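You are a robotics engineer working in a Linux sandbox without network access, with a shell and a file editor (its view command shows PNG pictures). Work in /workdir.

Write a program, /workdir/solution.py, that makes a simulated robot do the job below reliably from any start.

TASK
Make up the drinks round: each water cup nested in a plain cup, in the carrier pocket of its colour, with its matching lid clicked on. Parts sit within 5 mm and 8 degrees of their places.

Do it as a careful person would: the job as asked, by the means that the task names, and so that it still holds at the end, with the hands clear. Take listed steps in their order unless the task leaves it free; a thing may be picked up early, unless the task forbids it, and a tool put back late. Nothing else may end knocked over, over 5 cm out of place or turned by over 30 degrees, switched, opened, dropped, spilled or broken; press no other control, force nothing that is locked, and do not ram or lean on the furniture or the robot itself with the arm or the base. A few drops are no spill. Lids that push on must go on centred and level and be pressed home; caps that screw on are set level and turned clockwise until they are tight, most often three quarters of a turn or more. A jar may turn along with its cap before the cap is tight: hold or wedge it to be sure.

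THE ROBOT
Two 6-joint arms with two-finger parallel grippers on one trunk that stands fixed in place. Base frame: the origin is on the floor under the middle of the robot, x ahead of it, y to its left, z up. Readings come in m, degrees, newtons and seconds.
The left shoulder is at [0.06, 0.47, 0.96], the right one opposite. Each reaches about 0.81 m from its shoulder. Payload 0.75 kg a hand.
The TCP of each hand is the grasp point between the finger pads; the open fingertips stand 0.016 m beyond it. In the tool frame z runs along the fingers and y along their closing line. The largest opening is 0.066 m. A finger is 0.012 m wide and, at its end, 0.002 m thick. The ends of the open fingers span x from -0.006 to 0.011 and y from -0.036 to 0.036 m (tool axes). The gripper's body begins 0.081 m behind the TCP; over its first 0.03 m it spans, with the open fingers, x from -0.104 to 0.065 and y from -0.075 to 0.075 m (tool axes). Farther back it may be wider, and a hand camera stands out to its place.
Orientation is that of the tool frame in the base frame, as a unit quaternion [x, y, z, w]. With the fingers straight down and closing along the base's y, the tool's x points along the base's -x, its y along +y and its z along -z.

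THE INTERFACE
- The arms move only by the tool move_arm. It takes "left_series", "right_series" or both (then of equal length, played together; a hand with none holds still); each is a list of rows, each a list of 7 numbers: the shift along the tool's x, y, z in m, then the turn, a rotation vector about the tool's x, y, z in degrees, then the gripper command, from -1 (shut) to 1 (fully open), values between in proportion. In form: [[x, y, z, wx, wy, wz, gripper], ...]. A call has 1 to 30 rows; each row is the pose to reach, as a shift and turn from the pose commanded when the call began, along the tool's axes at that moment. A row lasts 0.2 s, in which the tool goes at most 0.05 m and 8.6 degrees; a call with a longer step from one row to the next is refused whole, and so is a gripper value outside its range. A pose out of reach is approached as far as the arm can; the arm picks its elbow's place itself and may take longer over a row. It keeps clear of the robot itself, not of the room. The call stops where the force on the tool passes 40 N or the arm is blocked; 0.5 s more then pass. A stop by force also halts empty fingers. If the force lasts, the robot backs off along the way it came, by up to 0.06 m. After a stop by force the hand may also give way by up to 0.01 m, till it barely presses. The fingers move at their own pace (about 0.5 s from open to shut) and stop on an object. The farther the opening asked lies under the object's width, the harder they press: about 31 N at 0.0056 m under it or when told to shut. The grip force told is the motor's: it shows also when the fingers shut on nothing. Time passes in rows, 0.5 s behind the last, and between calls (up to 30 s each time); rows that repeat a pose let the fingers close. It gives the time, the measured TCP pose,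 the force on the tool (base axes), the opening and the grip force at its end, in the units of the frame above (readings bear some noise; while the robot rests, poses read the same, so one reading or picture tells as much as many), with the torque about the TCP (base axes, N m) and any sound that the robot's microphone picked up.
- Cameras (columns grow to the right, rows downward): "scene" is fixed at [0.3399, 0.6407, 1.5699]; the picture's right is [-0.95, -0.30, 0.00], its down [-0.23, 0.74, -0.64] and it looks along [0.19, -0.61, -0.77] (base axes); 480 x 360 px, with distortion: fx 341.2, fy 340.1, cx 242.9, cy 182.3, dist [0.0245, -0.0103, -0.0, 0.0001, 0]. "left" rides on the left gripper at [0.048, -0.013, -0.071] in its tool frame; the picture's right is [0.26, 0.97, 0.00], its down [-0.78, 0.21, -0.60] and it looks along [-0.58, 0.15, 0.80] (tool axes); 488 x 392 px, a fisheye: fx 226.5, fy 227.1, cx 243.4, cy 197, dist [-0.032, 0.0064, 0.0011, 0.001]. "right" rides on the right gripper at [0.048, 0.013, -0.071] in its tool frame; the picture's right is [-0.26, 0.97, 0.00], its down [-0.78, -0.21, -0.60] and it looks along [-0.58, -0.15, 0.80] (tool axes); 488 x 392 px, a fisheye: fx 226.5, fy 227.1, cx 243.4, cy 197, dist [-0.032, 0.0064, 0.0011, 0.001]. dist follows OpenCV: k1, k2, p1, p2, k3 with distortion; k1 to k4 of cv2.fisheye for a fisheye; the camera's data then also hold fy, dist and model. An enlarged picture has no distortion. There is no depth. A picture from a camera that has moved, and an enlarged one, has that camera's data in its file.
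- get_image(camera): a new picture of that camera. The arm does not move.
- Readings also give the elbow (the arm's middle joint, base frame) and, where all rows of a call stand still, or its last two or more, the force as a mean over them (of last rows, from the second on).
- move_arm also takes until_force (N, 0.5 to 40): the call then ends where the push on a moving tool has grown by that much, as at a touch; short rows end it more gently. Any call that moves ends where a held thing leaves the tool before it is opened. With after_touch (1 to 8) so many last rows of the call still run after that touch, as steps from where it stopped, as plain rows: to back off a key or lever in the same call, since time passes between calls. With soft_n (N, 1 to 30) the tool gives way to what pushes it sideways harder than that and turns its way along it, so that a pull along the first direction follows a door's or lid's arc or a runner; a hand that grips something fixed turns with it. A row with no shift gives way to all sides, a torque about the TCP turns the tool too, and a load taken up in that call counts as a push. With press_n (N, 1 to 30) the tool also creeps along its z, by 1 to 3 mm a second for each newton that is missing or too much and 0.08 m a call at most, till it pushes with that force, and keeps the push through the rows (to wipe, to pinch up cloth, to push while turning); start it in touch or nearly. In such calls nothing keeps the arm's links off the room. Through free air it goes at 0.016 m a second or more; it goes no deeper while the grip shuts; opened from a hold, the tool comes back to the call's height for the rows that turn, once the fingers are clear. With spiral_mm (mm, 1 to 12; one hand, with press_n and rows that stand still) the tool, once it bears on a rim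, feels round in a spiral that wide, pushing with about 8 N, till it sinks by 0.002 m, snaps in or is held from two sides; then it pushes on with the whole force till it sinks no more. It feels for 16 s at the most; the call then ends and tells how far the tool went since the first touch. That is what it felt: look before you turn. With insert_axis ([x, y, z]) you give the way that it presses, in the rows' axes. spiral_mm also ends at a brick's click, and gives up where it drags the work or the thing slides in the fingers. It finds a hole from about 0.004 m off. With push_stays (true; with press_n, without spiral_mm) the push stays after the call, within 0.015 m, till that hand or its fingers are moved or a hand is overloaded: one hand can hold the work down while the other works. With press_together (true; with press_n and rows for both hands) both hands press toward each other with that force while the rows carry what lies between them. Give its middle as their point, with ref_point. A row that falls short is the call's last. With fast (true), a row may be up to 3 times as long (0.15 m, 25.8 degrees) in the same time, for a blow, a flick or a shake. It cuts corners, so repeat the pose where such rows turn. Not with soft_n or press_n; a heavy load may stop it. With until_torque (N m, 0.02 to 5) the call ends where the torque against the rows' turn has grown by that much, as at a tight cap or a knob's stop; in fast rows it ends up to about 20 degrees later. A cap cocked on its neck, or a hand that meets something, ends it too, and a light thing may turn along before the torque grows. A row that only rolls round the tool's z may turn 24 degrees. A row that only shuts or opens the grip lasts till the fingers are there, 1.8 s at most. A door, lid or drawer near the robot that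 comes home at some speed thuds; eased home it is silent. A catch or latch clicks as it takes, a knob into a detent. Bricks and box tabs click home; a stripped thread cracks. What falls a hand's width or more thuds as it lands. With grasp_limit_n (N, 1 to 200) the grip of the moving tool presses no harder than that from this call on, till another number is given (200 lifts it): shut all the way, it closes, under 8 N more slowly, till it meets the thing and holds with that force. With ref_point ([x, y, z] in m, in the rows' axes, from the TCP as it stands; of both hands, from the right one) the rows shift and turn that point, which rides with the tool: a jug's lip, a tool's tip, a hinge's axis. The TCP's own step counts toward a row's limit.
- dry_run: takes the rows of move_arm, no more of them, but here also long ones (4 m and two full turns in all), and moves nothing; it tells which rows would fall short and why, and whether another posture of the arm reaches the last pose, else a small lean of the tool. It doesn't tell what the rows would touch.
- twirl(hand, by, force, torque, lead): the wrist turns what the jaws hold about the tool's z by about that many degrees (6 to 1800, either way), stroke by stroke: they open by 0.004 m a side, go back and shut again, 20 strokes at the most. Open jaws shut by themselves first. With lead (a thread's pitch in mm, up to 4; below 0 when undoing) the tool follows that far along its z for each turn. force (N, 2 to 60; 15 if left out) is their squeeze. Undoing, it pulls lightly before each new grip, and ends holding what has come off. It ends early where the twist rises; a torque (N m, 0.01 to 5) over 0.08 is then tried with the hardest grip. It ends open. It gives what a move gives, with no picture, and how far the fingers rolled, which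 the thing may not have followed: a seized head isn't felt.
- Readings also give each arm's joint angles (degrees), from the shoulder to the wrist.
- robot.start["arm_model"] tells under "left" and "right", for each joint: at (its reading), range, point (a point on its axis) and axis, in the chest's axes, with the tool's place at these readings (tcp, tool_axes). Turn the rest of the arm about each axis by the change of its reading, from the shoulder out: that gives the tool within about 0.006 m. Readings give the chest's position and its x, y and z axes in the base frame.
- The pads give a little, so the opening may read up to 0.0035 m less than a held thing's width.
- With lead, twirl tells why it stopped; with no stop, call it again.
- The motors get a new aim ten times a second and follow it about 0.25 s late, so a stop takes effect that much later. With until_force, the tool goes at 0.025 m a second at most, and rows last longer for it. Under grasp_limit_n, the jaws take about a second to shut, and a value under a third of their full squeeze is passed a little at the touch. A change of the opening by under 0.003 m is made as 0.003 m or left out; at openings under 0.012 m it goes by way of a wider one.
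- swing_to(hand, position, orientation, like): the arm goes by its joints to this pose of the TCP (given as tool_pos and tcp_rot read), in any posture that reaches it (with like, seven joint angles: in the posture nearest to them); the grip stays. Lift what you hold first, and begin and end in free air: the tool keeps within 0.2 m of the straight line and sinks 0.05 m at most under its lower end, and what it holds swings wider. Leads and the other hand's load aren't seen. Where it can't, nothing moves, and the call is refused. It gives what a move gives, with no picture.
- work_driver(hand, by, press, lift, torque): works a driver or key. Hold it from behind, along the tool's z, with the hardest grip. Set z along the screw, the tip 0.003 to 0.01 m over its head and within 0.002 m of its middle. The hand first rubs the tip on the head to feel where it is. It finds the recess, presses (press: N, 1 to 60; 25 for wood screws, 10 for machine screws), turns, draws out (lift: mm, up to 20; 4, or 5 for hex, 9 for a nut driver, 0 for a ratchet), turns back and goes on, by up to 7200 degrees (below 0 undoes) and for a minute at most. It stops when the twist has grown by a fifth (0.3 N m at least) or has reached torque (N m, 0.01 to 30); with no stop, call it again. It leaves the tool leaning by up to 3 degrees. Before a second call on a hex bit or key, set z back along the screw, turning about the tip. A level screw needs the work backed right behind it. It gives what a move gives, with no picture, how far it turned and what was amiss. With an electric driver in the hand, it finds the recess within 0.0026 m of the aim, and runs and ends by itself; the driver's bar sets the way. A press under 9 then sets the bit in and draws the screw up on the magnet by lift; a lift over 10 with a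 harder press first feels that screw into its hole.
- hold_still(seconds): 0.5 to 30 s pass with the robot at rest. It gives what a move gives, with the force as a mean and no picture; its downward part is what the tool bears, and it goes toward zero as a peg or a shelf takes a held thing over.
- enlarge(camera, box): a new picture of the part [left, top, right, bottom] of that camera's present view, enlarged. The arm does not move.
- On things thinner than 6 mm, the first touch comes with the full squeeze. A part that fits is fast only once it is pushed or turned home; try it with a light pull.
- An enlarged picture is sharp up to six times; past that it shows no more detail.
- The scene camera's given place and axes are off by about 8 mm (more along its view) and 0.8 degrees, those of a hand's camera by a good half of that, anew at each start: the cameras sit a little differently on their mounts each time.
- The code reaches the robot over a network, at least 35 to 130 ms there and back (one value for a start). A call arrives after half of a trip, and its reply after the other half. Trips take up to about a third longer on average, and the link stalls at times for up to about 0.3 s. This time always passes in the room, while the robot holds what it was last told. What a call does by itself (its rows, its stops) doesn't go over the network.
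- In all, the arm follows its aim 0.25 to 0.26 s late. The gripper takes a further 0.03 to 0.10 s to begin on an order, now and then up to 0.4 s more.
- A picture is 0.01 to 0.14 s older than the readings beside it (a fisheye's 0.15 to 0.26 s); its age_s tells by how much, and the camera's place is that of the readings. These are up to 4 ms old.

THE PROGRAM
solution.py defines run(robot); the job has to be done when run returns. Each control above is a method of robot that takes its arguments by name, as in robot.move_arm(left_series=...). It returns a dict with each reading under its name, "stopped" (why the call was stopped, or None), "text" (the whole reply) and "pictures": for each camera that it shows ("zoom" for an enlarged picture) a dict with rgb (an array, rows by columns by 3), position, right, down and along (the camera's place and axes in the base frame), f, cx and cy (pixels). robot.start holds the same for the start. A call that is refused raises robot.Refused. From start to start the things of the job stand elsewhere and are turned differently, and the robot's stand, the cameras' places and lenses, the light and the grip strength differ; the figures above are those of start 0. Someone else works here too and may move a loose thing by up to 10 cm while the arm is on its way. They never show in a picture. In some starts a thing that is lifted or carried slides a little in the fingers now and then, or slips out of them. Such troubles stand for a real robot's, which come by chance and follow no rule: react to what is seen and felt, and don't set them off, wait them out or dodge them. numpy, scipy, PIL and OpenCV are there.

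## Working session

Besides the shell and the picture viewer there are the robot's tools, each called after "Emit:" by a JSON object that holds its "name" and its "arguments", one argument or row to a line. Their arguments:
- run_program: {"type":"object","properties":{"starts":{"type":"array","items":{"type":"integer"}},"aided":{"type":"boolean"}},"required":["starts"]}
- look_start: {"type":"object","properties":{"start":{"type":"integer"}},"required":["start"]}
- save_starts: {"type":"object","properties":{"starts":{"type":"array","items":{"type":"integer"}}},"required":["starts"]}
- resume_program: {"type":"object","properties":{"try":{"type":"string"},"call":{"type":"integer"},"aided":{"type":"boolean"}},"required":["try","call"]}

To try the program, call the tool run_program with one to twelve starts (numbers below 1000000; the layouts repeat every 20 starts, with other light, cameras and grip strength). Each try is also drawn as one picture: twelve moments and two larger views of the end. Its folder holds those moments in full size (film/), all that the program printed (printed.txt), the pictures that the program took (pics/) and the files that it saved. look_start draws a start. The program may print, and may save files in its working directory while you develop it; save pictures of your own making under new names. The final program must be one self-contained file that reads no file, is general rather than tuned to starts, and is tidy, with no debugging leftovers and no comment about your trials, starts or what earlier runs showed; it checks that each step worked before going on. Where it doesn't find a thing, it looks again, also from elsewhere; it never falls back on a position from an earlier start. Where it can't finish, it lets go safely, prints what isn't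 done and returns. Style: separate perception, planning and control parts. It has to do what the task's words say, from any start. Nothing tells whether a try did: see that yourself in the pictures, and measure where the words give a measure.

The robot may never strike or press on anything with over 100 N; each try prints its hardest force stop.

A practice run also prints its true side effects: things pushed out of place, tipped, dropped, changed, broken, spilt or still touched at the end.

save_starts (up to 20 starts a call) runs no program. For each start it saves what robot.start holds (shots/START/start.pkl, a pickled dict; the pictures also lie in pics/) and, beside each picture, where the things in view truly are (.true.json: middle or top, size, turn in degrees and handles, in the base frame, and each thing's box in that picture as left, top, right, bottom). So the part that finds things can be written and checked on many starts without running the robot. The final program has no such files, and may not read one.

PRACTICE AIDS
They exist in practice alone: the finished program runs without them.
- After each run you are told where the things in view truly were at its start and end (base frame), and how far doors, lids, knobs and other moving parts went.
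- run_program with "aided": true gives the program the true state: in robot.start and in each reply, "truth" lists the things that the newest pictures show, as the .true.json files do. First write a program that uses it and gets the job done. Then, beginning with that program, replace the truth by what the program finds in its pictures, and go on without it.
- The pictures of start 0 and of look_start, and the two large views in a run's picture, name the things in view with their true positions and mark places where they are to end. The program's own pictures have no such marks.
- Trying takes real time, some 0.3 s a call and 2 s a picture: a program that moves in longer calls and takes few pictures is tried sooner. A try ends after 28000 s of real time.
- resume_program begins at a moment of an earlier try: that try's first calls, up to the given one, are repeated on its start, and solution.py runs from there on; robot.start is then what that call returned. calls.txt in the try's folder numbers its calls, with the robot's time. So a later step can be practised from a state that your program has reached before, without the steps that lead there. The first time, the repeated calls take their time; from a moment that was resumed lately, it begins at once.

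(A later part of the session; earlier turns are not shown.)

```bash
cd /workdir; cat src/40_control.py src/50_job.py
```

```text
# ======================================================================================
# Control: moving a soft arm to true poses, and working its fingers and camera
# ======================================================================================

ROW_TIME, ROW_SHIFT, ROW_TURN, MOST_ROWS = 0.2, 0.048, 8.3 * DEG, 30
FREE_SPEED, LOADED_SPEED, FINE_SPEED = 0.2, 0.13, 0.04
GRIP_FORCE = 10.0


class Setback(Exception):
    """A step did not work out, and the job has to go on from a fresh look."""


def tool_reading(reply, hand):
    return Pose(reply[f"{hand}_tool_pos"], Rotation.from_quat(reply[f"{hand}_tcp_rot"]).as_matrix())


class Arm:
    """One arm.  It steers the frame of the part that it holds, or is about to take."""

    def __init__(self, robot, hand, body):
        self.robot, self.hand, self.body, self.chain = robot, hand, body, body.chain
        self.grip = Pose([0, 0, 0])  # the tool in the steered frame
        self.held = None
        self.fingers = OPENING  # the opening asked for
        self.command = tool_reading(robot.start, hand)  # the pose last asked for
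        self.in_step = False  # whether that pose is known exactly
        self.lag_errors = np.zeros((2, 6))
        self.read(robot.start)

    def read(self, reply):
        self.reply, self.opening = reply, reply[f"{self.hand}_opening"]
        angles = np.radians(reply[f"{self.hand}_joint angles"])[self.chain.used]
        self.q = self.chain.joints_at(tool_reading(reply, self.hand), angles)

    # ---- where the arm is, and where its joints have to go

    def frame_at(self, q):
        return self.body.tool(q)[0] @ self.grip.inverse()

    @property
    def frame(self):
        return self.frame_at(self.q)

    def posture(self, goal, near, yaw_slack=2 * DEG):
        """Joint angles near `near` that put the frame at `goal`, giving way only in its yaw."""
        weight = 1 / np.r_[[0.0001] * 3, 0.05 * DEG, 0.05 * DEG, yaw_slack]
        q, pull = near.copy(), np.diag(1 / (np.array([30, 30, 30, 8, 30, 30]) * DEG))
        for _ in range(12):
            tool, by_errors = self.body.tool(q)
            frame, jacobian = tool @ self.grip.inverse(), by_errors[:, :6]
            jacobian[:3] += np.cross(jacobian[3:].T, frame.p - tool.p).T
            step = np.linalg.lstsq(np.vstack([jacobian * weight[:, None], pull]),
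                                   np.r_[frame.twist_to(goal) * weight, pull @ (near - q)], rcond=None)[0]
            largest = np.abs(step).max()
            q += step * min(1, 8 * DEG / max(largest, 1e-9))
            q[2] = max(q[2], self.chain.zeros[2] + 8 * DEG)
            if largest < 0.02 * DEG:
                break
        return q

    def path_to(self, end, speed):
        """Postures, one for each row, that ease the frame round the shoulder to the posture `end`."""
        first, last = self.frame, self.frame_at(end)
        offsets = np.array([first.p, last.p]) - self.chain.shoulder
        polar = np.array([[math.hypot(x, y), math.atan2(y, x), z] for x, y, z in offsets])
        count = math.ceil(max(np.linalg.norm(last.p - first.p) / (speed * ROW_TIME),
                              np.abs(end - self.q).max() / (6 * DEG), 1e-3))
        ramp = min(count, 3)
        shares = np.convolve(np.ones(count), np.ones(ramp)).cumsum() / (count * ramp)
        path = []
        for share in shares[:-1]:
            radius, angle, height = polar[0] + share * (polar[1] - polar[0])
            guess = self.q + share * (end - self.q)
            axes = self.frame_at(guess).R
            if self.held:
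                upright = first.R[:, 2] + share * (last.R[:, 2] - first.R[:, 2])
                axes = turn(np.cross(axes[:, 2], upright)) @ axes
            place = self.chain.shoulder + [radius * math.cos(angle), radius * math.sin(angle), height]
            path.append(self.posture(Pose(place, axes), guess, 90 * DEG))
        return path + [end]

    def lag(self, q, senses):
        """How far from its command friction and weight leave each joint, after it has turned
        forward (1) or back (-1).  A command half way between the two (0) holds it still."""
        tool, _, joints = self.chain.forward(q)
        levers = np.linalg.norm((np.array([joints[2], joints[4], tool.p]) - self.chain.shoulder)[:, :2], axis=1)
        load = levers @ [0.4, 0.4, 0.2]
        forward, back = self.lag_errors + DEG * np.array([
            [-0.2, 1.37 * load - 0.24, 0.03, -0.25, -0.3, -0.25],
            [0.2, 4.8 * load + 0.59, 0.93, 0.25, 0.25, 0.25]])
        return (forward + back + senses * (forward - back)) / 2

    # ---- moving

    def resync(self):
        """Make the robot's command known, by asking for the pose at which the tool is."""
        tool = self.chain.forward(self.q)[0]
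        self.read(self.robot.swing_to(
            hand=self.hand, position=tool.p.tolist(),
            orientation=Rotation.from_matrix(tool.R).as_quat().tolist(),
            like=list(self.reply[f"{self.hand}_joint angles"])))
        self.command, self.in_step = tool, True

    def send(self, poses, **options):
        """Command these poses in turn, with rows put in where a step would be too long."""
        steps = [self.command]
        for pose in poses:
            before, twist = steps[-1], steps[-1].twist_to(pose)
            count = 1 + int(max(np.linalg.norm(twist[:3]) / ROW_SHIFT, np.linalg.norm(twist[3:]) / ROW_TURN))
            steps += [before.moved(twist * (k + 1) / count) for k in range(count)]
        steps.pop(0)
        while steps:
            rows, origin = [], self.command
            while steps and len(rows) < MOST_ROWS and (not rows or np.linalg.norm(rows[-1][3:6]) < 150):
                self.command = steps.pop(0)
                twist = origin.twist_to(self.command)
                rows.append(np.r_[twist[:3] @ origin.R, twist[3:] @ origin.R / DEG,
                                  2 * self.fingers / OPENING - 1].tolist())
            self.read(self.robot.move_arm(**{f"{self.hand}_series": rows}, **options))
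            trouble = self.reply["stopped"] or next((key for key in self.reply if "out of reach" in key), None)
            if trouble:
                self.command, self.in_step = tool_reading(self.reply, self.hand), False
                raise Setback(f"the {self.hand} arm was stopped: {trouble}")

    def follow(self, path):
        """Take the joints through the postures of `path`, leading each by its lag."""
        track = np.array([self.q, *path])
        senses, mark, turning = np.zeros((len(path), 6)), self.q.copy(), np.zeros(6)
        for k, q in enumerate(path):
            moved = np.abs(q - mark) > 0.06 * DEG
            turning[moved], mark[moved] = np.sign(q - mark)[moved], q[moved]
            senses[k] = turning
        # The first row only takes up the slack, and the last two let the arm come to rest.
        commands = [q - self.lag(q, sense) for q, sense in zip(track, [senses[min(1, len(path) - 1)], *senses])]
        self.send([self.chain.forward(q)[0] for q in commands + commands[-1:] * 2])
        miss = np.clip(self.q - path[-1], -0.5 * DEG, 0.5 * DEG)
        rolls = math.sin(self.q[4]) ** 2  # with a straight wrist, the two rolls stand in for each other
        self.lag_errors += 0.35 * miss * [1, 1, 1, rolls, 1, rolls] * [turning > 0, turning < 0]

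    def travel(self, goal):
        """Go a long way, through free air."""
        if not self.in_step:
            self.resync()
        tool = goal @ self.grip
        near = self.chain.joints_for(self.chain.bends(tool.p, tool.R))
        if np.isnan(near).any():
            raise Setback(f"the {self.hand} arm cannot reach that far")
        self.follow(self.path_to(self.posture(goal, near), LOADED_SPEED if self.held else FREE_SPEED))

    def reach(self, goal, speed=FINE_SPEED):
        """Go a short way, in a straight line."""
        self.follow(self.path_to(self.posture(goal, self.q), speed))

    def miss(self, goal):
        """How far the frame is from `goal`: across, in height, and in lean."""
        twist = self.frame.twist_to(goal)
        return np.array([np.linalg.norm(twist[:2]), abs(twist[2]), np.linalg.norm(twist[3:5])])

    def settle(self, goal, tolerance):
        """Go to `goal`, and correct by the joints' readings till the frame is that near it."""
        for _ in range(5):
            self.reach(goal)
            if (self.miss(goal) < tolerance).all():
                return

    def rise(self, height):
        frame = self.frame
        if frame.p[2] < height - 0.005:
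            self.reach(Pose([*frame.p[:2], height], frame.R), LOADED_SPEED / 2)

    def set_fingers(self, opening):
        """Open or shut the fingers, with the joints held still."""
        self.fingers = opening
        still = self.chain.forward(self.q - self.lag(self.q, 0))[0]
        self.send([still] * 8, grasp_limit_n=GRIP_FORCE)

    # ---- seeing

    def view(self):
        """A new picture, with the camera and what the hand holds placed as they are believed to be."""
        picture = Picture(self.robot.get_image(camera=self.hand)["pictures"][self.hand])
        if self.body.mount is None:
            nominal = tool_reading(self.reply, self.hand).inverse() @ picture.pose
            mount, match = fit_mount(picture, nominal, self.opening)
            if match < CERTAIN:
                raise Setback(f"the {self.hand} fingers do not show clearly")
            self.body.mount = mount
        view = View(picture, self.body, self.q, [])
        view.aim()
        picture.mask_fingers(view.tool, self.opening)
        if self.held:
            self.held.pose = self.frame
            view.held.append(self.held)
        return view


# ======================================================================================
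# The job
# ======================================================================================

# Places to look at, from the middle of the carrier, when parts are missing from the map.
SURVEY = ((-0.06, -0.28), (-0.15, -0.1), (-0.15, 0.1), (-0.06, 0.28), (-0.14, 0.36), (0.04, 0.18),
          (0.04, -0.18), (-0.14, -0.36), (0.04, -0.38), (0.0, 0.0), (-0.2, 0.0), (0.04, 0.38))
FIRST_VIEWS = ((0.52, 0.02), (0.50, 0.12), (0.50, -0.1), (0.44, 0.0), (0.60, 0.0))
ROUGH = np.array([0.0015, 0.004, 1.5 * DEG])
CLOSE = np.array([0.0012, 0.002, 1.5 * DEG])
EXACT = np.array([0.0007, 0.002, 1.0 * DEG])


class Job:
    def __init__(self, robot):
        self.scene = Scene({hand: Chain(robot.start, hand) for hand in HANDS})
        self.arms = {hand: Arm(robot, hand, self.scene.bodies[hand]) for hand in HANDS}
        self.out = set(HANDS)  # the hands that are not parked

    # ---- looking

    def look(self, arm):
        view = arm.view()
        self.scene.begin(view)
        view.aim()
        if arm.held:
            self.check_hold(arm, view)
        self.scene.observe(view)
        return view

    def check_hold(self, arm, view):
        """Measure how the part lies in the fingers."""
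        thing = arm.held
        spread = np.r_[[0.003] * 3, 4 * DEG, 4 * DEG, 0.01 * DEG]
        if not seek_thing(view.picture, thing, spread, self.scene.stacked, np.outer([0, -0.007], UP)):
            raise Setback(f"the {thing} is not seen in the fingers")
        arm.grip = thing.pose.inverse() @ view.tool

    def look_at(self, hand, place):
        arm = self.use(hand)
        arm.grip = Pose([0, 0, 0])
        arm.travel(viewpoint(arm.chain, place))
        self.look(arm)

    def survey(self):
        """Look about till every part is on the map."""
        scene = self.scene
        for hand in HANDS:
            for place in FIRST_VIEWS:
                if not scene.bodies[hand].aligned:
                    self.look_at(hand, place)
        held = [arm.held for arm in self.arms.values() if arm.held]
        free = [hand for hand in HANDS if not self.arms[hand].held]
        places = [place[:2] for place in scene.vacated] + list(scene.carrier.pose.p[:2] + SURVEY)
        scene.vacated = []
        for place in places:
            if not scene.missing(held):
                return
            self.look_at(min(free, key=lambda h: np.linalg.norm(self.arms[h].chain.shoulder[:2] - place)), place)

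    # ---- moving

    def use(self, hand):
        """Clear the way for one arm."""
        for other in self.out - {hand}:
            self.park(self.arms[other])
        self.out.add(hand)
        return self.arms[hand]

    def park(self, arm):
        if arm.held:
            tilt = math.acos(-arm.grip.R[2, 2])
        else:
            arm.grip, tilt = Pose([0, 0, 0]), 10 * DEG
        arm.travel(parking(arm.chain, tilt) @ arm.grip.inverse())
        self.out.discard(arm.hand)

    def steer(self, arm, mark, goal, tolerance):
        """Bring the frame to `goal()`, which goes by the thing `mark`, and see that it is there."""
        for _ in range(4):
            aim = goal()
            arm.settle(aim, tolerance)
            self.sight(arm, mark)
            if np.linalg.norm(goal().p - aim.p) > 0.012:
                raise Setback(f"the {mark} has moved")
            if (arm.miss(goal()) < 1.3 * tolerance).all():
                return
        if (arm.miss(goal()) > 2.5 * tolerance).any():
            raise Setback(f"the {arm.hand} hand does not come to rest at the {mark}")

    def sight(self, arm, mark):
        self.look(arm)
        if mark and mark not in self.scene.located:
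            raise Setback(f"the {mark} has moved")

    # ---- one transfer

    def take(self, pick):
        arm, thing, scene = self.use(pick.hand), pick.thing, self.scene
        arm.grip, arm.fingers, yaw = pick.grip, open_width(thing), thing.pose.yaw

        def over(height):
            return lambda: Pose(thing.pose.p + height * UP).spun(yaw)

        arm.travel(over(carrying_height(scene) - thing.pose.p[2])())
        scene.allow_slide(thing, 0.002)
        self.sight(arm, thing)
        self.steer(arm, thing, over(0.024), ROUGH)
        self.steer(arm, thing, over(0), CLOSE)
        arm.set_fingers(shut_width(thing))
        arm.grip = thing.pose.inverse() @ arm.body.tool(arm.q)[0]
        arm.held, thing.pinch = thing, arm.grip.R[:, 1]
        thing.squeeze = max(0, 1 - (arm.opening + PAD_GIVE) / thing.width)
        scene.remove(thing)
        arm.rise(carrying_height(scene))
        self.look(arm)

    def deliver(self, arm, pocket):
        thing, scene = arm.held, self.scene
        placing = Planner(scene, thing, pocket).placing(arm.hand, arm.grip)
        stack = scene.stacks[pocket]
        mark = None if placing.spot else stack[-1] if stack else scene.carrier

        def over(height):
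            return lambda: (placing.spot or scene.seat(pocket, len(stack))).spun(placing.spin).shifted(height * UP)

        arm.travel(over(carrying_height(scene) - over(0)().p[2])())
        scene.allow_slide(scene.carrier, 0.002)
        self.sight(arm, mark)
        if placing.spot:
            self.steer(arm, mark, over(0.012), 2 * ROUGH)
            arm.settle(over(0)(), ROUGH * [2, 0.4, 1])
        elif thing.kind == "cup":
            self.steer(arm, mark, over(mark.top[2] - over(0)().p[2] + 0.008), ROUGH)
            arm.settle(over(release_height(thing))(), CLOSE * [1.5, 1, 1])
        else:
            self.steer(arm, mark, over(0.010), EXACT)
            self.press(arm, mark, over)
        arm.set_fingers(open_width(thing))
        arm.held, thing.pose, thing.pinch = None, over(0)(), np.zeros(3)
        scene.add(thing, scene.ON_TRAY if placing.spot else scene.IN_CARRIER)
        if not placing.spot:
            stack.append(thing)
        arm.rise(carrying_height(scene))
        self.look(arm)

    def press(self, arm, mark, over):
        raise NotImplementedError

    def step(self):
        scene = self.scene
        self.survey()
        layer = min(map(len, scene.stacks))
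        if layer == 3:
            return False
        pick = next_pick(scene, [i for i, stack in enumerate(scene.stacks) if len(stack) == layer])
        self.take(pick)
        self.deliver(self.arms[pick.hand], pick.pocket)
        return True

    def recover(self):
        for arm in self.arms.values():
            if arm.hand in self.out:
                if arm.held:
                    raise RuntimeError("setback with a held thing")
                arm.rise(carrying_height(self.scene))

    def carry_out(self):
        for _ in range(30):
            try:
                if not self.step():
                    break
            except Setback as setback:
                print(setback)
                self.recover()


def run(robot):
    Job(robot).carry_out()
```

```bash
cd /workdir; cat dev/e2.py dev/wrap.py dev/build.py dev/ed.py
```

```text
def lidstate(job,arm,tag):
    R=arm.robot; st=job.scene.stacks[2]; seat=job.scene.seat(2,2); d=seat.twist_to(arm.frame)
    T=[t for t in (R.truth or []) if t['name']=='cup lid' and t['centre'][2]>.8]
    print(tag,'#%d'%R.n,_radial(arm,d[:3])*1000,_radial(arm,d[3:])/DEG,'F',_radial(arm,np.array(arm.reply[arm.hand+'_ft_force'])),'op',arm.opening,[(t['centre'],t['tilt']) for t in T])
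def experiment(job, hand, pocket, R):
    arm=job.arms[hand]; arm.held.pinch=arm.grip.R[:,1]; scene=job.scene
    job.look(arm)
    goal=lambda h:(lambda: scene.seat(2,2).shifted(h*UP))
    job.steer(arm,scene.stacks[2][1],goal(.010),EXACT); lidstate(job,arm,'hover')
    g=goal(0)()
    for h in (.005,.002,-.001,-.004,-.008,-.012,-.016,-.022,-.028):
        q=arm.posture(g.shifted(h*UP),arm.q); s=np.array([0,1,0,0,0,0.])+[0,0,1,0,1,0]*np.sign(q-arm.q)
        try: arm.send([arm.chain.forward(q-arm.lag(q,s))[0]]*3)
        except Setback as e: print(e); break
        job.look(arm); lidstate(job,arm,'%.0f'%(h*1000))
    arm.set_fingers(.059); t=arm.held; arm.held=None; t.pinch=np.zeros(3); scene.add(t,scene.IN_CARRIER); scene.stacks[2].append(t)
    arm.rise(.86); job.look(arm); print(scene.seat(2,2).twist_to(t.pose)*[1e3,1e3,1e3,57,57,57],t.match)


# ---------------- development wrapper (not part of the final program) ----------------
import io, pickle, time, traceback, os
np.set_printoptions(precision=1, suppress=True, linewidth=220)
class _P(pickle.Pickler):
    def persistent_id(s, o):
        if isinstance(o, _Robot): return ('robot', '')
        if isinstance(o, type) and globals().get(o.__name__) is o and o.__module__ == Pose.__module__: return ('class', o.__name__)
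class _U(pickle.Unpickler):
    robot = None
    def persistent_load(s, k): return s.robot if k[0] == 'robot' else globals()[k[1]]
def _dumps(o):
    f = io.BytesIO(); _P(f).dump(o); return f.getvalue()
def _loads(b, robot=None):
    u = _U(io.BytesIO(b)); u.robot = robot; o = u.load(); job = o[0] if isinstance(o, tuple) else o
    for t in job.scene.things + [a.held for a in job.arms.values() if a.held]:
        if not hasattr(t, 'pinch'): t.pinch, t.squeeze = np.zeros(3), 0.0
    return o
_LOG, _LOOKS, _CALLS, _CHECK = [], [], [], {}
def _say(*a): _LOG.append(' '.join(str(x) for x in a))
_print = print
def print(*a): _say('PRINT', *a); _print(*a)
class _Robot:
    def __init__(s, r):
        s.r, s.start, s.Refused, s.n, s.truth, s.t = r, r.start, r.Refused, 0, None, 0
    def __getattr__(s, name):
        if name.startswith('__'): raise AttributeError(name)
        def call(**kw):
            s.n += 1; r = getattr(s.r, name)(**kw); s.t = r.get('time_s', s.t)
            if name == 'get_image': s.pic = r['pictures'][kw['camera']]; s.truth = r.get('truth')
            _CALLS.append((s.n, name, kw, {k: v for k, v in r.items() if k not in ('pictures', 'text')}))
            odd = {k: v for k, v in r.items() if not k.startswith(('left_', 'right_', 'chest', 'left joints allow', 'right joints allow')) and k not in ('text', 'pictures', 'truth', 'time_s', 'taken') and v is not None}
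            if odd: _say('   #%d ODD' % s.n, {k: v for k, v in odd.items() if not k.startswith('stopped in')})
            return r
        return call
def _short(t): return ''.join(w[0] for w in str(t).split()) if t.kind != 'carrier' else 'C'
def _radial(arm, v):
    a = bearing(arm.frame.p - arm.chain.shoulder); return turn(UP * -a) @ v
def _wrap(cls, name):
    def deco(f):
        g = getattr(cls, name); setattr(cls, name, lambda s, *a, **k: f(g, s, *a, **k))
    return deco
@_wrap(Arm, 'follow')
def _(g, s, path):
    q0 = s.q.copy()
    try: g(s, path)
    finally:
        d = s.frame_at(path[-1]).twist_to(s.frame)
        _say('   #%d %s move n%d err' % (s.robot.n, s.hand[0], len(path)), _radial(s, d[:3]) * 1000, _radial(s, d[3:]) / DEG, 'want', np.round((path[-1] - q0) / DEG, 2).tolist(), 'miss', np.round((s.q - path[-1]) / DEG, 2).tolist(), 'F', s.reply[s.hand + '_ft_force'])
@_wrap(Arm, 'set_fingers')
def _(g, s, o):
    f = s.frame; g(s, o)
    _say('   #%d fingers %.3f -> %.4f force %s drift' % (s.robot.n, o, s.opening, s.reply[s.hand + '_finger_force']), _radial(s, s.frame.p - f.p) * 1000)
@_wrap(Job, 'look')
def _(g, s, arm):
    state, t0, f0, g0 = _dumps(s), time.time(), arm.body.tool(arm.q)[0], arm.grip
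    try: return g(s, arm)
    finally:
        R = arm.robot; pic = dict(R.pic); pic['rgb'] = cv2.imencode('.png', np.asarray(pic['rgb']))[1]
        _LOOKS.append(dict(n=R.n, hand=arm.hand, state=state, pic=pic, truth=R.truth))
        d = f0.twist_to(arm.body.tool(arm.q)[0]); held = ''
        if arm.held:
            e = (f0 @ g0.inverse()).twist_to(f0 @ arm.grip.inverse())
            held = 'HELD %.2f sq%.3f %s %s' % (arm.held.match or 0, arm.held.squeeze, _radial(arm, e[:3]) * 1000, _radial(arm, e[3:]) / DEG)
        _say('  #%d LOOK%d %s t%.0f' % (R.n, len(_LOOKS) - 1, arm.hand[0], R.t), _radial(arm, d[:3]) * 1000, _radial(arm, d[3:]) / DEG, held,
             ' '.join('%s:%.0f' % (_short(t), 100 * t.match) for t in s.scene.things if t.match is not None),
             'MISSING %d' % len(s.scene.missing([a.held for a in s.arms.values() if a.held])) if s.scene.missing([a.held for a in s.arms.values() if a.held]) else '')
@_wrap(Job, 'steer')
def _(g, s, arm, mark, goal, tol):
    g(s, arm, mark, goal, tol); d = goal().twist_to(arm.frame)
    _say('  steered z%.3f' % goal().p[2], _radial(arm, d[:3]) * 1000, _radial(arm, d[3:]) / DEG, 'q', arm.q / DEG)
@_wrap(Job, 'take')
def _(g, s, p):
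    _say('TAKE', p.hand, p.thing, p.thing.pose.p * 1000, 'pocket', p.pocket, 'tilt %.0f cost %.1f' % (np.degrees(np.arccos(-p.grip.R[2, 2])), p.cost)); g(s, p)
@_wrap(Job, 'deliver')
def _(g, s, arm, pocket):
    t = arm.held; _say(' DELIVER', t); _CHECK[arm.robot.n] = _dumps((s, arm.hand, pocket)); g(s, arm, pocket)
    st = s.scene.stacks[pocket]
    if t in st:
        d = s.scene.seat(pocket, st.index(t)).twist_to(t.pose); _say(' SEATED', t, d[:3] * 1000, d[3:] / DEG, t.match, t.pose.p * 1000)
@_wrap(Job, 'step')
def _(g, s):
    R = s.arms['left'].robot; _CHECK[R.n] = _dumps((s, None, None)); _say('STEP at call', R.n); return g(s)
@_wrap(Job, 'recover')
def _(g, s, *a):
    s._n = getattr(s, '_n', 0) + 1
    if s._n > MAX_SETBACKS: raise RuntimeError('too many setbacks')
    return g(s, *a)
MAX_SETBACKS = 2
_run = run
def run(robot):
    R = _Robot(robot); t0 = time.time()
    try:
        if RESUME:
            R.n = RESUME[1]
            D = pickle.load(open('/workdir/runs/%s/dev.pkl' % RESUME[0], 'rb'))
            if R.n in D['check']: job, hand, pocket = _loads(D['check'][R.n], R)
            else:
                L = [L for L in D['looks'] if L['n'] == R.n + 1][0]; job, hand, pocket = _loads(L['state'], R), L['hand'], None
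            experiment(job, hand, pocket, R)
        else: _run(R)
    except BaseException as e:
        if type(e).__name__ in ('KeyboardInterrupt', 'SystemExit'): raise
        _say(traceback.format_exc()); _print(traceback.format_exc()[-500:])
    finally:
        _print('calls', R.n, 'looks', len(_LOOKS), 'robot time', R.t, 'wall %.0f' % (time.time() - t0))
        open('log.txt', 'w').write('\n'.join(_LOG) + '\n')
        pickle.dump(dict(looks=_LOOKS, calls=_CALLS, check=_CHECK, truth=robot.start.get('truth')), open('dev.pkl', 'wb'))
def experiment(job, hand, pocket, R):
    if hand: job.deliver(job.arms[hand], pocket)
    job.carry_out()
RESUME = None
import sys,glob
s=''.join(open(f).read() for f in sorted(glob.glob('/workdir/src/*.py')))
if sys.argv[1:2]!=['final']:
    s+=open('/workdir/dev/wrap.py').read()
    if len(sys.argv)>2: s+='RESUME = (%r, %s)\n'%(sys.argv[1],sys.argv[2])
    if len(sys.argv)>3: s+=open(sys.argv[3]).read()
compile(s,'solution.py','exec');open('/workdir/solution.py','w').write(s);print(len(s.splitlines()),'lines')
def sub(p,*pairs):
    import glob
    p=glob.glob('/workdir/src/'+p+'*')[0] if p[0].isdigit() else '/workdir/dev/'+p;s=open(p).read()
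    for a,b in zip(pairs[::2],pairs[1::2]):
        assert s.count(a)==1,(p,a,s.count(a));s=s.replace(a,b)
    open(p,'w').write(s)
def cut(p,a,b,new):
    import glob
    p=glob.glob('/workdir/src/'+p+'*')[0] if p[0].isdigit() else '/workdir/dev/'+p;s=open(p).read()
    assert s.count(a)==1,(a,s.count(a));i=s.index(a);j=s.index(b,i) if b else len(s)
    open(p,'w').write(s[:i]+new+s[j:])
```

```bash
cd /workdir; cat src/10_perception.py
```

```text
# ======================================================================================
# Perception: pictures, outlines of the parts, fitting, finding, and the map of the scene
# ======================================================================================

CHANNELS = ("white", "light", "dark") + COLOURS
HUES = {"red": 0, "yellow": 44, "green": 135, "blue": 218}
# Shares of an outline's points that lie on edges in the picture.
CERTAIN, CONFIRMED, DOUBTFUL, REFUTED = 0.72, 0.55, 0.4, 0.3


class Picture:
    """One picture of a hand camera, with the camera's pose as it is believed to be."""

    def __init__(self, data):
        self.focal = np.array([data["f"], data["fy"]])
        self.centre = np.array([data["cx"], data["cy"]])
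        self.distortion = data["dist"]
        axes = np.array([data["right"], data["down"], data["along"]]).T
        self.pose = Pose(data["position"], Rotation.from_matrix(axes).as_matrix())
        rgb = cv2.GaussianBlur(np.asarray(data["rgb"], np.float32), (0, 0), 0.7)
        self.rgb = rgb * (150 / max(np.percentile(rgb.mean(2), 85), 20)).astype(np.float32)
        r, g, b = cv2.split(self.rgb)
        # Each channel falls from the inside of its kind of outline to the outside.
        self.channels = [self.rgb.min(2), self.rgb.mean(2), -self.rgb.max(2),
                         r - 1.4 * g, 1.5 * (g - r), b - r, (r + g) / 2 - 1.5 * b]
        rows, columns = np.indices(r.shape)
        self.clear = np.hypot(columns - self.centre[0], rows - self.centre[1]) < 1.03 * data["f"]
        self.clear[:4] = self.clear[-4:] = self.clear[:, :4] = self.clear[:, -4:] = False

    def pixels(self, points):
        local = (points - self.pose.p) @ self.pose.R
        radius = np.hypot(local[..., 0], local[..., 1]) + 1e-12
        angle = np.minimum(np.arctan2(radius, local[..., 2]), 1.6)
        bent = angle * np.polyval([*self.distortion[::-1], 1], angle ** 2)
        return local[..., :2] * (bent / radius)[..., None] * self.focal + self.centre

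    def slopes(self, points, normals):
        """How fast the points' pixels move along `normals` as the points move along x, y, z."""
        here = self.pixels(points)
        return np.stack([((self.pixels(points + step) - here) * normals).sum(1)
                         for step in np.eye(3) * 1e-5], 1) / 1e-5

    @staticmethod
    def sample(image, pixels):
        grid = np.atleast_3d(pixels[None] if pixels.ndim == 2 else pixels).astype(np.float32)
        values = cv2.remap(image, grid, None, cv2.INTER_LINEAR, borderMode=cv2.BORDER_REPLICATE)
        return values[0] if pixels.ndim == 2 else values

    def is_clear(self, pixels):
        index = np.rint(np.clip(pixels, 0, np.array(self.clear.shape[::-1]) - 1)).astype(int)
        return self.clear[index[..., 1], index[..., 0]]

    def mask_fingers(self, tool, opening):
        covered = np.zeros(self.clear.shape, np.uint8)
        blade = np.array([TIP_FRONT, TIP_BACK, FINGER_HEEL, FINGER_KNEE])
        for side in (-1, 1):
            for corners in (blade, np.vstack([blade[2:], FINGER_ROOT])):
                hull = self.pixels(tool @ on_finger(corners, side, opening))
                cv2.fillConvexPoly(covered, cv2.convexHull(np.rint(hull).astype(np.int32)), 1)
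        self.clear &= cv2.dilate(covered, np.ones((9, 9), np.uint8)) == 0

    def colour_at(self, points):
        """The colour that shows at most of the points; None if there is no clear answer."""
        labels = colour_labels(self.sample(self.rgb, self.pixels(points))[None])
        shares = {colour: mask.mean() for colour, mask in labels.items()}
        best = max(COLOURS, key=shares.get)
        if shares[best] > 0.4:
            return best
        return "white" if shares["white"] > 0.85 and shares[best] < 0.05 else None


def colour_labels(rgb):
    """For each colour of the parts, and for the tray, where a float image shows it."""
    hue, saturation, value = cv2.split(cv2.cvtColor(rgb, cv2.COLOR_RGB2HSV))

    def near(middle, spread):
        return (np.abs((hue - middle + 180) % 360 - 180) < spread) & (value > 14)

    return {"red": near(HUES["red"] - 4, 14) & (saturation > 0.5),
            "yellow": near(HUES["yellow"], 14) & (saturation > 0.62),
            "green": near(HUES["green"], 40) & (saturation > 0.3),
            "blue": near(HUES["blue"], 25) & (saturation > 0.42),
            "white": (saturation < 0.33) & (value > 30),
            "tray": near(18, 16) & (saturation > 0.2) & (saturation < 0.62)}


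class Outline:
    """Points on visible edges, each with the edge's direction, its outward side and channel."""

    def __init__(self):
        self.rows = np.zeros((0, 12))

    def add(self, points, along, outward, channel, spacing, keep=True, spread=0.0):
        """`spread`: by how many pixels blur pushes this kind of edge outward."""
        rows = np.empty((len(points), 12))
        rows[:, :3], rows[:, 3:6], rows[:, 6:9] = points, along, outward
        rows[:, 9:] = CHANNELS.index(channel), spacing, spread
        self.rows = np.vstack([self.rows, rows[np.broadcast_to(keep, len(rows))]])

    def add_disc(self, centre, radius, channel, count, side=1):
        radial = ring(count)
        self.add(centre + radius * radial, np.cross(UP, radial), side * radial, channel,
                 2 * math.pi * radius / count)

    def add_ridge(self, eye, radius, height, below, above, channel, keep=True):
        """Where a circle between two faces, with these (outward, upward) normals, is a horizon."""
        radial = ring(56)
        points, along = radius * radial + height * UP, np.cross(UP, radial)
        sight = unit(eye - points)
        first, second = (radial * face[0] + UP * face[1] for face in (below, above))
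        outward = np.cross(along, sight)
        outward *= np.sign((outward * (first + second)).sum(1))[:, None]
        horizon = (first * sight).sum(1) * (second * sight).sum(1) < 0
        keep = keep(points) if callable(keep) else keep
        self.add(points, along, outward, channel, 2 * math.pi * radius / 56, horizon & keep)

    def place(self, pose):
        self.rows[:, :9] = (self.rows[:, :9].reshape(-1, 3) @ pose.R.T).reshape(-1, 9)
        self.rows[:, :3] += pose.p
        return self


def behind_cone(points, eye, low, high):
    """Which points an upright cone, from (radius, height) `low` to `high`, hides from `eye`."""
    sight = eye - points
    rise = np.where(np.abs(sight[:, 2]) < 1e-9, 1e-9, sight[:, 2])
    ends = np.sort([(low[1] - points[:, 2]) / rise, (high[1] - points[:, 2]) / rise], axis=0)
    enter, leave = np.maximum(ends[0], 0), np.minimum(ends[1], 1)
    flare = (high[0] - low[0]) / (high[1] - low[1])
    radius, growth = low[0] + flare * (points[:, 2] - low[1]), flare * sight[:, 2]
    a = (sight[:, :2] ** 2).sum(1) - growth ** 2
    b = (points[:, :2] * sight[:, :2]).sum(1) - radius * growth
    c = (points[:, :2] ** 2).sum(1) - radius ** 2
    t = np.array([enter, leave, np.clip(-b / np.maximum(a, 1e-12), enter, leave)])
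    return (enter < leave) & ((a * t * t + 2 * b * t + c).min(0) < 0)


def behind(thing, points, eye):
    """Which points the thing, taken a little larger than it is, hides from `eye`."""
    points, eye = thing.local(points), thing.local(eye)
    if thing.kind == "cup":
        return behind_cone(points, eye, (CUP_FOOT + 0.001, -0.001), (CUP_MOUTH + 0.001, 0.063))
    if thing.kind == "lid":
        return (behind_cone(points, eye, (LID_RADIUS + 0.001, -0.001), (LID_RADIUS, 0.007))
                | behind_cone(points, eye, (BOSS_RADIUS + 0.001, 0), (BOSS_RADIUS + 0.001, 0.018)))
    half = np.array([CARRIER_HALF + 0.002, CARRIER_HALF + 0.002, CARRIER_HEIGHT + 0.001])
    sight = np.where(np.abs(eye - points) < 1e-9, 1e-9, eye - points)
    enter, leave = np.sort([(-half - points) / sight, (half - points) / sight], axis=0)
    return np.maximum(enter.max(1), 0) < np.minimum(leave.min(1), 1)


def cup_outline(colour, eye):
    outline, radial = Outline(), ring(64)
    along, bead = np.cross(UP, radial), RIM_RADIUS * radial + (CUP_HEIGHT - RIM_BEAD) * UP
    outward = unit(np.cross(along, eye - bead))
    outward *= np.sign((outward * radial).sum(1))[:, None]
    outline.add(bead + RIM_BEAD * outward, along, outward, "white", 0.003, spread=0.4)
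    if colour is None:
        return outline

    def beside_rim(points):
        return ~behind_cone(points, eye, (0.0315, 0.059), (0.0315, CUP_HEIGHT))

    flare = (CUP_MOUTH - CUP_FOOT) / CUP_HEIGHT
    outline.add_ridge(eye, CUP_FOOT, 0, (0, -1), (1, -flare), colour, beside_rim)
    cosine = (CUP_FOOT + flare * eye[2]) / max(np.hypot(*eye[:2]), 1e-6)
    if abs(cosine) < 0.95:
        for side in (-1, 1):
            out = turn(UP * (bearing(eye) + side * math.acos(cosine)))[:, 0]
            points = CUP_FOOT * out + np.outer(np.linspace(0.002, 0.058, 17), flare * out + UP)
            outline.add(points, flare * out + UP, out, colour, 0.0035, beside_rim(points))
    return outline


def lid_outline(colour, eye):
    def beside_boss(points):
        return ~behind_cone(points, eye, (BOSS_RADIUS + 0.001, 0.007), (BOSS_RADIUS + 0.001, 0.018))

    def beside_flange(points):
        return ~behind_cone(3 * points - 2 * eye, eye, (0.0335, 0), (0.0315, FLANGE_HEIGHT))

    outline, shoulder = Outline(), (0.83, 0.55)
    outline.add_ridge(eye, LID_RADIUS, 0, (0, -1), (1, 0), colour, beside_boss)
    outline.add_ridge(eye, LID_RADIUS, SKIRT_HEIGHT, (1, 0), shoulder, colour, beside_boss)
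    outline.add_ridge(eye, FLANGE_RADIUS, FLANGE_HEIGHT, shoulder, (0, 1), colour, beside_boss)
    outline.add_ridge(eye, BOSS_RADIUS, LID_HEIGHT, (1, 0), (0, 1), colour, beside_flange)
    radial = ring(48)
    points = BOSS_RADIUS * radial + LID_HEIGHT * UP
    facing = (unit(eye - points) * radial).sum(1) > 0.15
    outline.add(points, np.cross(UP, radial), radial, "light", 0.003, facing)
    return outline


def carrier_outline(colours, eye):
    outline, top = Outline(), CARRIER_HEIGHT * UP
    if eye[2] < CARRIER_HEIGHT + 0.02:
        return outline
    for corner, colour, out in zip(CORNERS, colours, ring(4)):
        outline.add_disc(POCKET_OFFSET * corner + top, POCKET_RADIUS, "light", 36, side=-1)
        if colour:
            outline.add_disc(DOT_OFFSET * corner + top, DOT_RADIUS, colour, 18)
        along = np.cross(UP, out)
        points = CARRIER_HALF * (out + np.outer(np.linspace(-0.95, 0.95, 30), along)) + top
        outline.add(points, along, out, "light", 0.006)
    return outline


def finger_outline(opening):
    outline = Outline()
    for side in (-1, 1):
        front, back, heel, knee = on_finger(
            np.array([TIP_FRONT, TIP_BACK, FINGER_HEEL, FINGER_KNEE]), side, opening)
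        slant = on_finger(np.array([0.0103, -0.0006, 0.0155]), side, opening)
        for start, end, inner, shares in ((front, back, heel, np.linspace(0.2, 0.8, 6)),
                                          (back, heel, knee, np.linspace(0.05, 0.95, 24)),
                                          (slant, knee, heel, np.linspace(0.05, 0.9, 18))):
            points = start + np.outer(shares, end - start)
            outline.add(points, unit(end - start), unit(points - inner), "dark", 0.003)
    return outline


def visible_outline(picture, thing, others):
    eye = thing.local(picture.pose.p)
    draw = {"cup": cup_outline, "lid": lid_outline, "carrier": carrier_outline}[thing.kind]
    outline = draw(thing.colour, eye)
    outline.place(Pose(thing.pose.p, thing.pose.R @ thing.shape))
    outline.rows = outline.rows[picture.is_clear(picture.pixels(outline.rows[:, :3]))]
    for other in others:
        if other is not thing and len(outline.rows):
            outline.rows = outline.rows[~behind(other, outline.rows[:, :3], picture.pose.p)]
    return outline


class Edges:
    """For each point of an outline, the best edge in the picture within `reach` pixels."""

    def __init__(self, picture, outline, reach):
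        rows = outline.rows
        self.points = rows[:, :3]
        pixels = picture.pixels(self.points)
        along = (picture.pixels(self.points + 1e-5 * rows[:, 3:6]) - pixels) / 1e-5
        outward = picture.pixels(self.points + 1e-5 * rows[:, 6:9]) - pixels
        normals = unit(along[:, ::-1] * [1, -1])
        normals *= np.sign((normals * outward).sum(1))[:, None]
        steps = np.arange(-reach - 1, reach + 1.1, 0.5)
        lines = pixels[:, None] + normals[:, None] * steps[:, None]
        profiles = np.zeros(lines.shape[:2])
        for channel in np.unique(rows[:, 9]):
            chosen = rows[:, 9] == channel
            profiles[chosen] = picture.sample(picture.channels[int(channel)], lines[chosen])
        fall = (profiles[:, :-4] - profiles[:, 4:]) / 2
        before, here, after, steps = fall[:, :-2], fall[:, 1:-1], fall[:, 2:], steps[3:-3]
        peaks = (here >= before) & (here > after) & (here > 2.5)
        merit = peaks * np.sqrt(np.abs(here)) * np.exp(-(steps / reach) ** 2)
        best = np.arange(len(rows)), merit.argmax(1)
        a, b, c = before[best], here[best], after[best]
        self.offsets = steps[best[1]] + 0.25 * (a - c) / np.minimum(a - 2 * b + c, -1e-6)
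        self.found = merit[best] > 0
        self.offsets = np.where(self.found, self.offsets - rows[:, 11], 0)
        # Points that crowd together in the picture count for less.
        self.extents = np.minimum(np.linalg.norm(along, axis=1) * rows[:, 10] / 4, 1)
        self.weights = self.found * np.clip(b / 8, 0, 1) * self.extents
        self.slopes = picture.slopes(self.points, normals)

    def jacobian(self, origin):
        """How the points move along their normals under a twist about `origin`."""
        return np.hstack([self.slopes, np.cross(self.points - origin, self.slopes)])

    def match(self, least=12):
        """The share of the outline that lies on edges; None if too little of it is in view."""
        if self.extents.sum() < least:
            return None
        return float(self.extents @ (self.found & (np.abs(self.offsets) < 1.2)) / self.extents.sum())


def robust_step(jacobian, offsets, weights, prior, so_far, reach):
    """One outlier-tolerant Gauss-Newton step, and the information that the estimate then has."""
    step, scale = np.zeros(len(prior)), max(reach / 4, 0.7)
    for _ in range(5):
        trust = weights / (1 + ((offsets - jacobian @ step) / scale) ** 2) / max(scale, 1) ** 2
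        information = prior + jacobian.T @ (jacobian * trust[:, None])
        step = np.linalg.solve(information, jacobian.T @ (trust * offsets) - prior @ so_far)
    return step, information


def fit_thing(picture, thing, spread, others=(), reaches=(8, 8, 5, 5, 3, 3, 3)):
    """Move one thing onto its edges, within the standard deviations `spread` of its twist.
    For a pinched thing, the squeeze is fitted too."""
    prior, so_far = np.diag(np.r_[spread, 0.02] ** -2.0), np.zeros(7)
    for reach in reaches:
        edges = Edges(picture, visible_outline(picture, thing, others), reach)
        line = thing.pose.R @ thing.pinch
        by_squeeze = (edges.slopes @ line) * ((thing.pose.p - edges.points) @ line)
        step, _ = robust_step(np.c_[edges.jacobian(thing.pose.p), by_squeeze], edges.offsets,
                              edges.weights, prior, so_far, reach)
        thing.pose, thing.squeeze = thing.pose.moved(step[:6]), thing.squeeze + step[6]
        so_far += step
    thing.match = Edges(picture, visible_outline(picture, thing, others), 3).match()
    return thing.match or 0.0


def fit_mount(picture, mount, opening):
    """The camera's true pose in the tool frame, from the fingers' edges, and how well they fit."""
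    prior, so_far = np.diag(np.r_[[0.004] * 3, [0.2 * DEG] * 3] ** -2.0), np.zeros(6)
    picture.pose, outline = mount, finger_outline(opening)
    for reach in (30, 30, 20, 20, 12, 12, 8, 5, 3, 3, 3):
        edges = Edges(picture, outline, reach)
        step, _ = robust_step(-edges.jacobian(picture.pose.p), edges.offsets, edges.weights,
                              prior, so_far, reach)
        picture.pose, so_far = picture.pose.moved(step), so_far + step
    return picture.pose, Edges(picture, outline, 3).match()


def seek_thing(picture, thing, spread, others, starts=((0, 0, 0),)):
    """Fit a thing that may have shifted, from each of the `starts`, and keep the best fit."""
    believed, fits = (thing.pose, thing.squeeze), []
    for start in starts:
        for reaches in ((8, 8, 5, 5, 3, 3, 3), (24, 24, 16, 16, 10, 8, 5, 3, 3)):
            thing.pose, thing.squeeze = believed[0].shifted(start), believed[1]
            match = fit_thing(picture, thing, spread, others, reaches)
            if match > CERTAIN:
                return True
            fits.append((match, (thing.pose, thing.squeeze)))
    thing.match, best = max(fits, key=lambda fit: fit[0])
    thing.pose, thing.squeeze = best if thing.match >= CONFIRMED else believed
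    return thing.match >= CONFIRMED


def in_sight(picture, points, others):
    seen = picture.is_clear(picture.pixels(points))
    for other in others:
        seen &= ~behind(other, points, picture.pose.p)
    return seen


def read_colour(picture, thing, others):
    """Fill in the colour of a cup's wall, or of the carrier's dots, where the picture shows it."""
    others = [other for other in others if other is not thing]
    if thing.kind == "carrier":
        for i, corner in enumerate(CORNERS):
            points = thing.pose @ (DOT_OFFSET * corner + CARRIER_HEIGHT * UP + 0.004 * ring(8))
            if thing.colour[i] is None and in_sight(picture, points, others).all():
                colour = picture.colour_at(points)
                thing.colour[i] = colour if colour in COLOURS else None
    elif thing.colour is None:
        eye, radial = thing.pose.inverse() @ picture.pose.p, np.tile(ring(36), (6, 1))
        share = np.repeat(np.linspace(0.12, 0.85, 6), 36)[:, None]
        points = (CUP_FOOT + share * (CUP_MOUTH - CUP_FOOT)) * radial + share * CUP_HEIGHT * UP
        facing = (unit(eye - points) * (radial - 0.125 * UP)).sum(1) > 0.17
        points = thing.pose @ points[facing]
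        points = points[in_sight(picture, points, others)]
        if len(points) >= 20:
            thing.colour = picture.colour_at(points)


def read_sip_hole(picture, lid, others):
    """Turn the lid's frame so that its x axis points at the sip hole, if that shows."""
    radial = ring(120)
    rings = [lid.pose @ ((SIP_RADIUS + d) * radial + LID_HEIGHT * UP) for d in (-0.001, 0, 0.001)]
    seen = in_sight(picture, rings[1], [other for other in others if other is not lid])
    sight = (picture.pose.p - lid.top) @ lid.pose.R
    if seen.mean() < 0.5 or sight[2] < 0.2 * np.linalg.norm(sight):
        return
    paint = np.mean([picture.sample(picture.channels[CHANNELS.index(lid.colour)],
                                    picture.pixels(points)) for points in rings], axis=0)
    bare = seen * (1 - paint / max(np.median(paint[seen]), 1))
    around = radial @ radial[bare.argmax()] > math.cos(24 * DEG)
    if bare.max() > 0.55 and seen[around].all():
        direction = np.maximum(bare - 0.3, 0)[around] @ radial[around]
        lid.pose = lid.pose.spun(bearing(direction))


class TopView:
    """The picture redrawn as seen from above on a level plane, for finding parts by template."""

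    CELL, MARGIN = 0.0015, 90

    def __init__(self, picture, height, others):
        eye = picture.pose.p
        axis = np.arange(-0.36, 0.36, self.CELL)
        self.points = np.stack(np.broadcast_arrays(eye[0] + axis[:, None], eye[1] + axis, height), 2)
        self.picture, self.pixels = picture, picture.pixels(self.points)
        distance = np.hypot(axis[:, None], axis)
        self.seen = picture.is_clear(self.pixels) & (distance < 2.2 * (eye[2] - height))
        for other in others:
            self.seen[self.seen] = ~behind(other, self.points[self.seen], eye)

    def layer(self, image):
        """The image on the plane, with a border, and NaN where the plane is not in view."""
        values = np.where(self.seen, self.picture.sample(np.float32(image), self.pixels), np.nan)
        return self.bordered(values)

    def bordered(self, values):
        return np.pad(np.float32(values), self.MARGIN, constant_values=np.nan)

    def at(self, layer, offset):
        i, j = np.rint(offset[:2] / self.CELL).astype(int) + self.MARGIN
        return layer[i:i + len(self.seen), j:j + len(self.seen)]

    @staticmethod
    def average(terms, least=0.55):
        """The mean of the terms that are in view, or NaN where too few of them are."""
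        total, count, number = 0, 0, 0
        for term in terms:
            total, count, number = total + np.nan_to_num(term), count + ~np.isnan(term), number + 1
        return np.where(count >= least * number, total / np.maximum(count, 1), np.nan)

    def peaks(self, score, least, most):
        score = np.nan_to_num(score)
        for _ in range(most):
            index = np.unravel_index(score.argmax(), score.shape)
            if score[index] < least:
                return
            yield index
            score[np.linalg.norm(self.points - self.points[index], axis=2) < 0.03] = 0


def cup_candidates(picture, others):
    view = TopView(picture, TRAY_Z + CUP_HEIGHT - RIM_BEAD, others)
    white = view.layer(picture.channels[0])
    bead = view.layer(cv2.dilate(picture.channels[0], np.ones((2, 2), np.uint8)))
    score = view.average(
        np.clip(view.at(bead, RIM_RADIUS * out) - np.maximum(
            view.at(white, 0.0345 * out), view.at(white, 0.0245 * out) - 8), 0, 25) / 25
        for out in ring(28))
    for index in view.peaks(score, 0.5, 10):
        yield Thing("cup", None, standing(view.points[index]))


def lid_candidates(picture, others, colours):
    view, labels = TopView(picture, TRAY_Z + 0.009, others), colour_labels(picture.rgb)
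    tray = view.layer(labels["tray"])
    on_tray = view.average((view.at(tray, 0.048 * out) for out in ring(16)), 0.25) > 0.3
    for colour in colours:
        paint = view.layer(labels[colour])
        inside = view.average(view.at(paint, r * out) for r in (0.012, 0.027) for out in ring(12))
        outside = view.average((view.at(paint, 0.038 * out) for out in ring(16)), 0.4)
        for index in view.peaks(cv2.blur(np.nan_to_num((inside - outside) * on_tray), (3, 3)), 0.6, 2):
            yield Thing("lid", colour, standing(view.points[index]))


def carrier_candidates(picture, others):
    view, labels = TopView(picture, TRAY_Z + CARRIER_HEIGHT, others), colour_labels(picture.rgb)
    light = view.layer(picture.channels[1])
    paint = view.layer(np.any([labels[colour] for colour in COLOURS], axis=0))

    def step(inside, outside):
        return np.clip(view.at(light, inside) - view.at(light, outside), 0, 15) / 15

    dot = view.average(np.maximum(view.at(paint, 0.004 * out) - view.at(paint, 0.014 * out), 0)
                       for out in ring(8))
    dot = view.bordered(cv2.dilate(np.float32(np.nan_to_num(dot)), np.ones((5, 5), np.uint8)))
    pocket = view.average(step(0.033 * out, 0.025 * out) for out in ring(16))
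    pocket = view.bordered(np.nan_to_num(pocket))
    yaws, scores = np.arange(0, 90, 3) * DEG, []
    for yaw in yaws:
        corners, sides = CORNERS @ turn(UP * yaw).T, ring(4) @ turn(UP * yaw).T
        score = sum(view.at(dot, DOT_OFFSET * c) + view.at(pocket, POCKET_OFFSET * c) for c in corners)
        border = view.average((step(0.089 * out + d * np.cross(UP, out), 0.099 * out + d * np.cross(UP, out))
                               for out in sides for d in (-0.06, 0, 0.06)), 0.3)
        scores.append(score + 2 * border)
    scores = np.nan_to_num(scores)
    for index in view.peaks(scores.max(0), 3.0, 3):
        yaw = yaws[scores[:, index[0], index[1]].argmax()]
        yield Thing("carrier", [None] * 4, standing(view.points[index], yaw))


def find_carrier(picture, others):
    """The carrier where it shows in the picture, or None."""
    spread = np.r_[[0.01] * 3, 3 * DEG, 3 * DEG, 5 * DEG]
    for carrier in carrier_candidates(picture, others):
        match = fit_thing(picture, carrier, spread, others, (9, 9, 9, 7, 5, 5, 3, 3))
        read_colour(picture, carrier, others)
        if match > CONFIRMED and sum(colour is not None for colour in carrier.colour) >= 2:
            return carrier
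    return None
```

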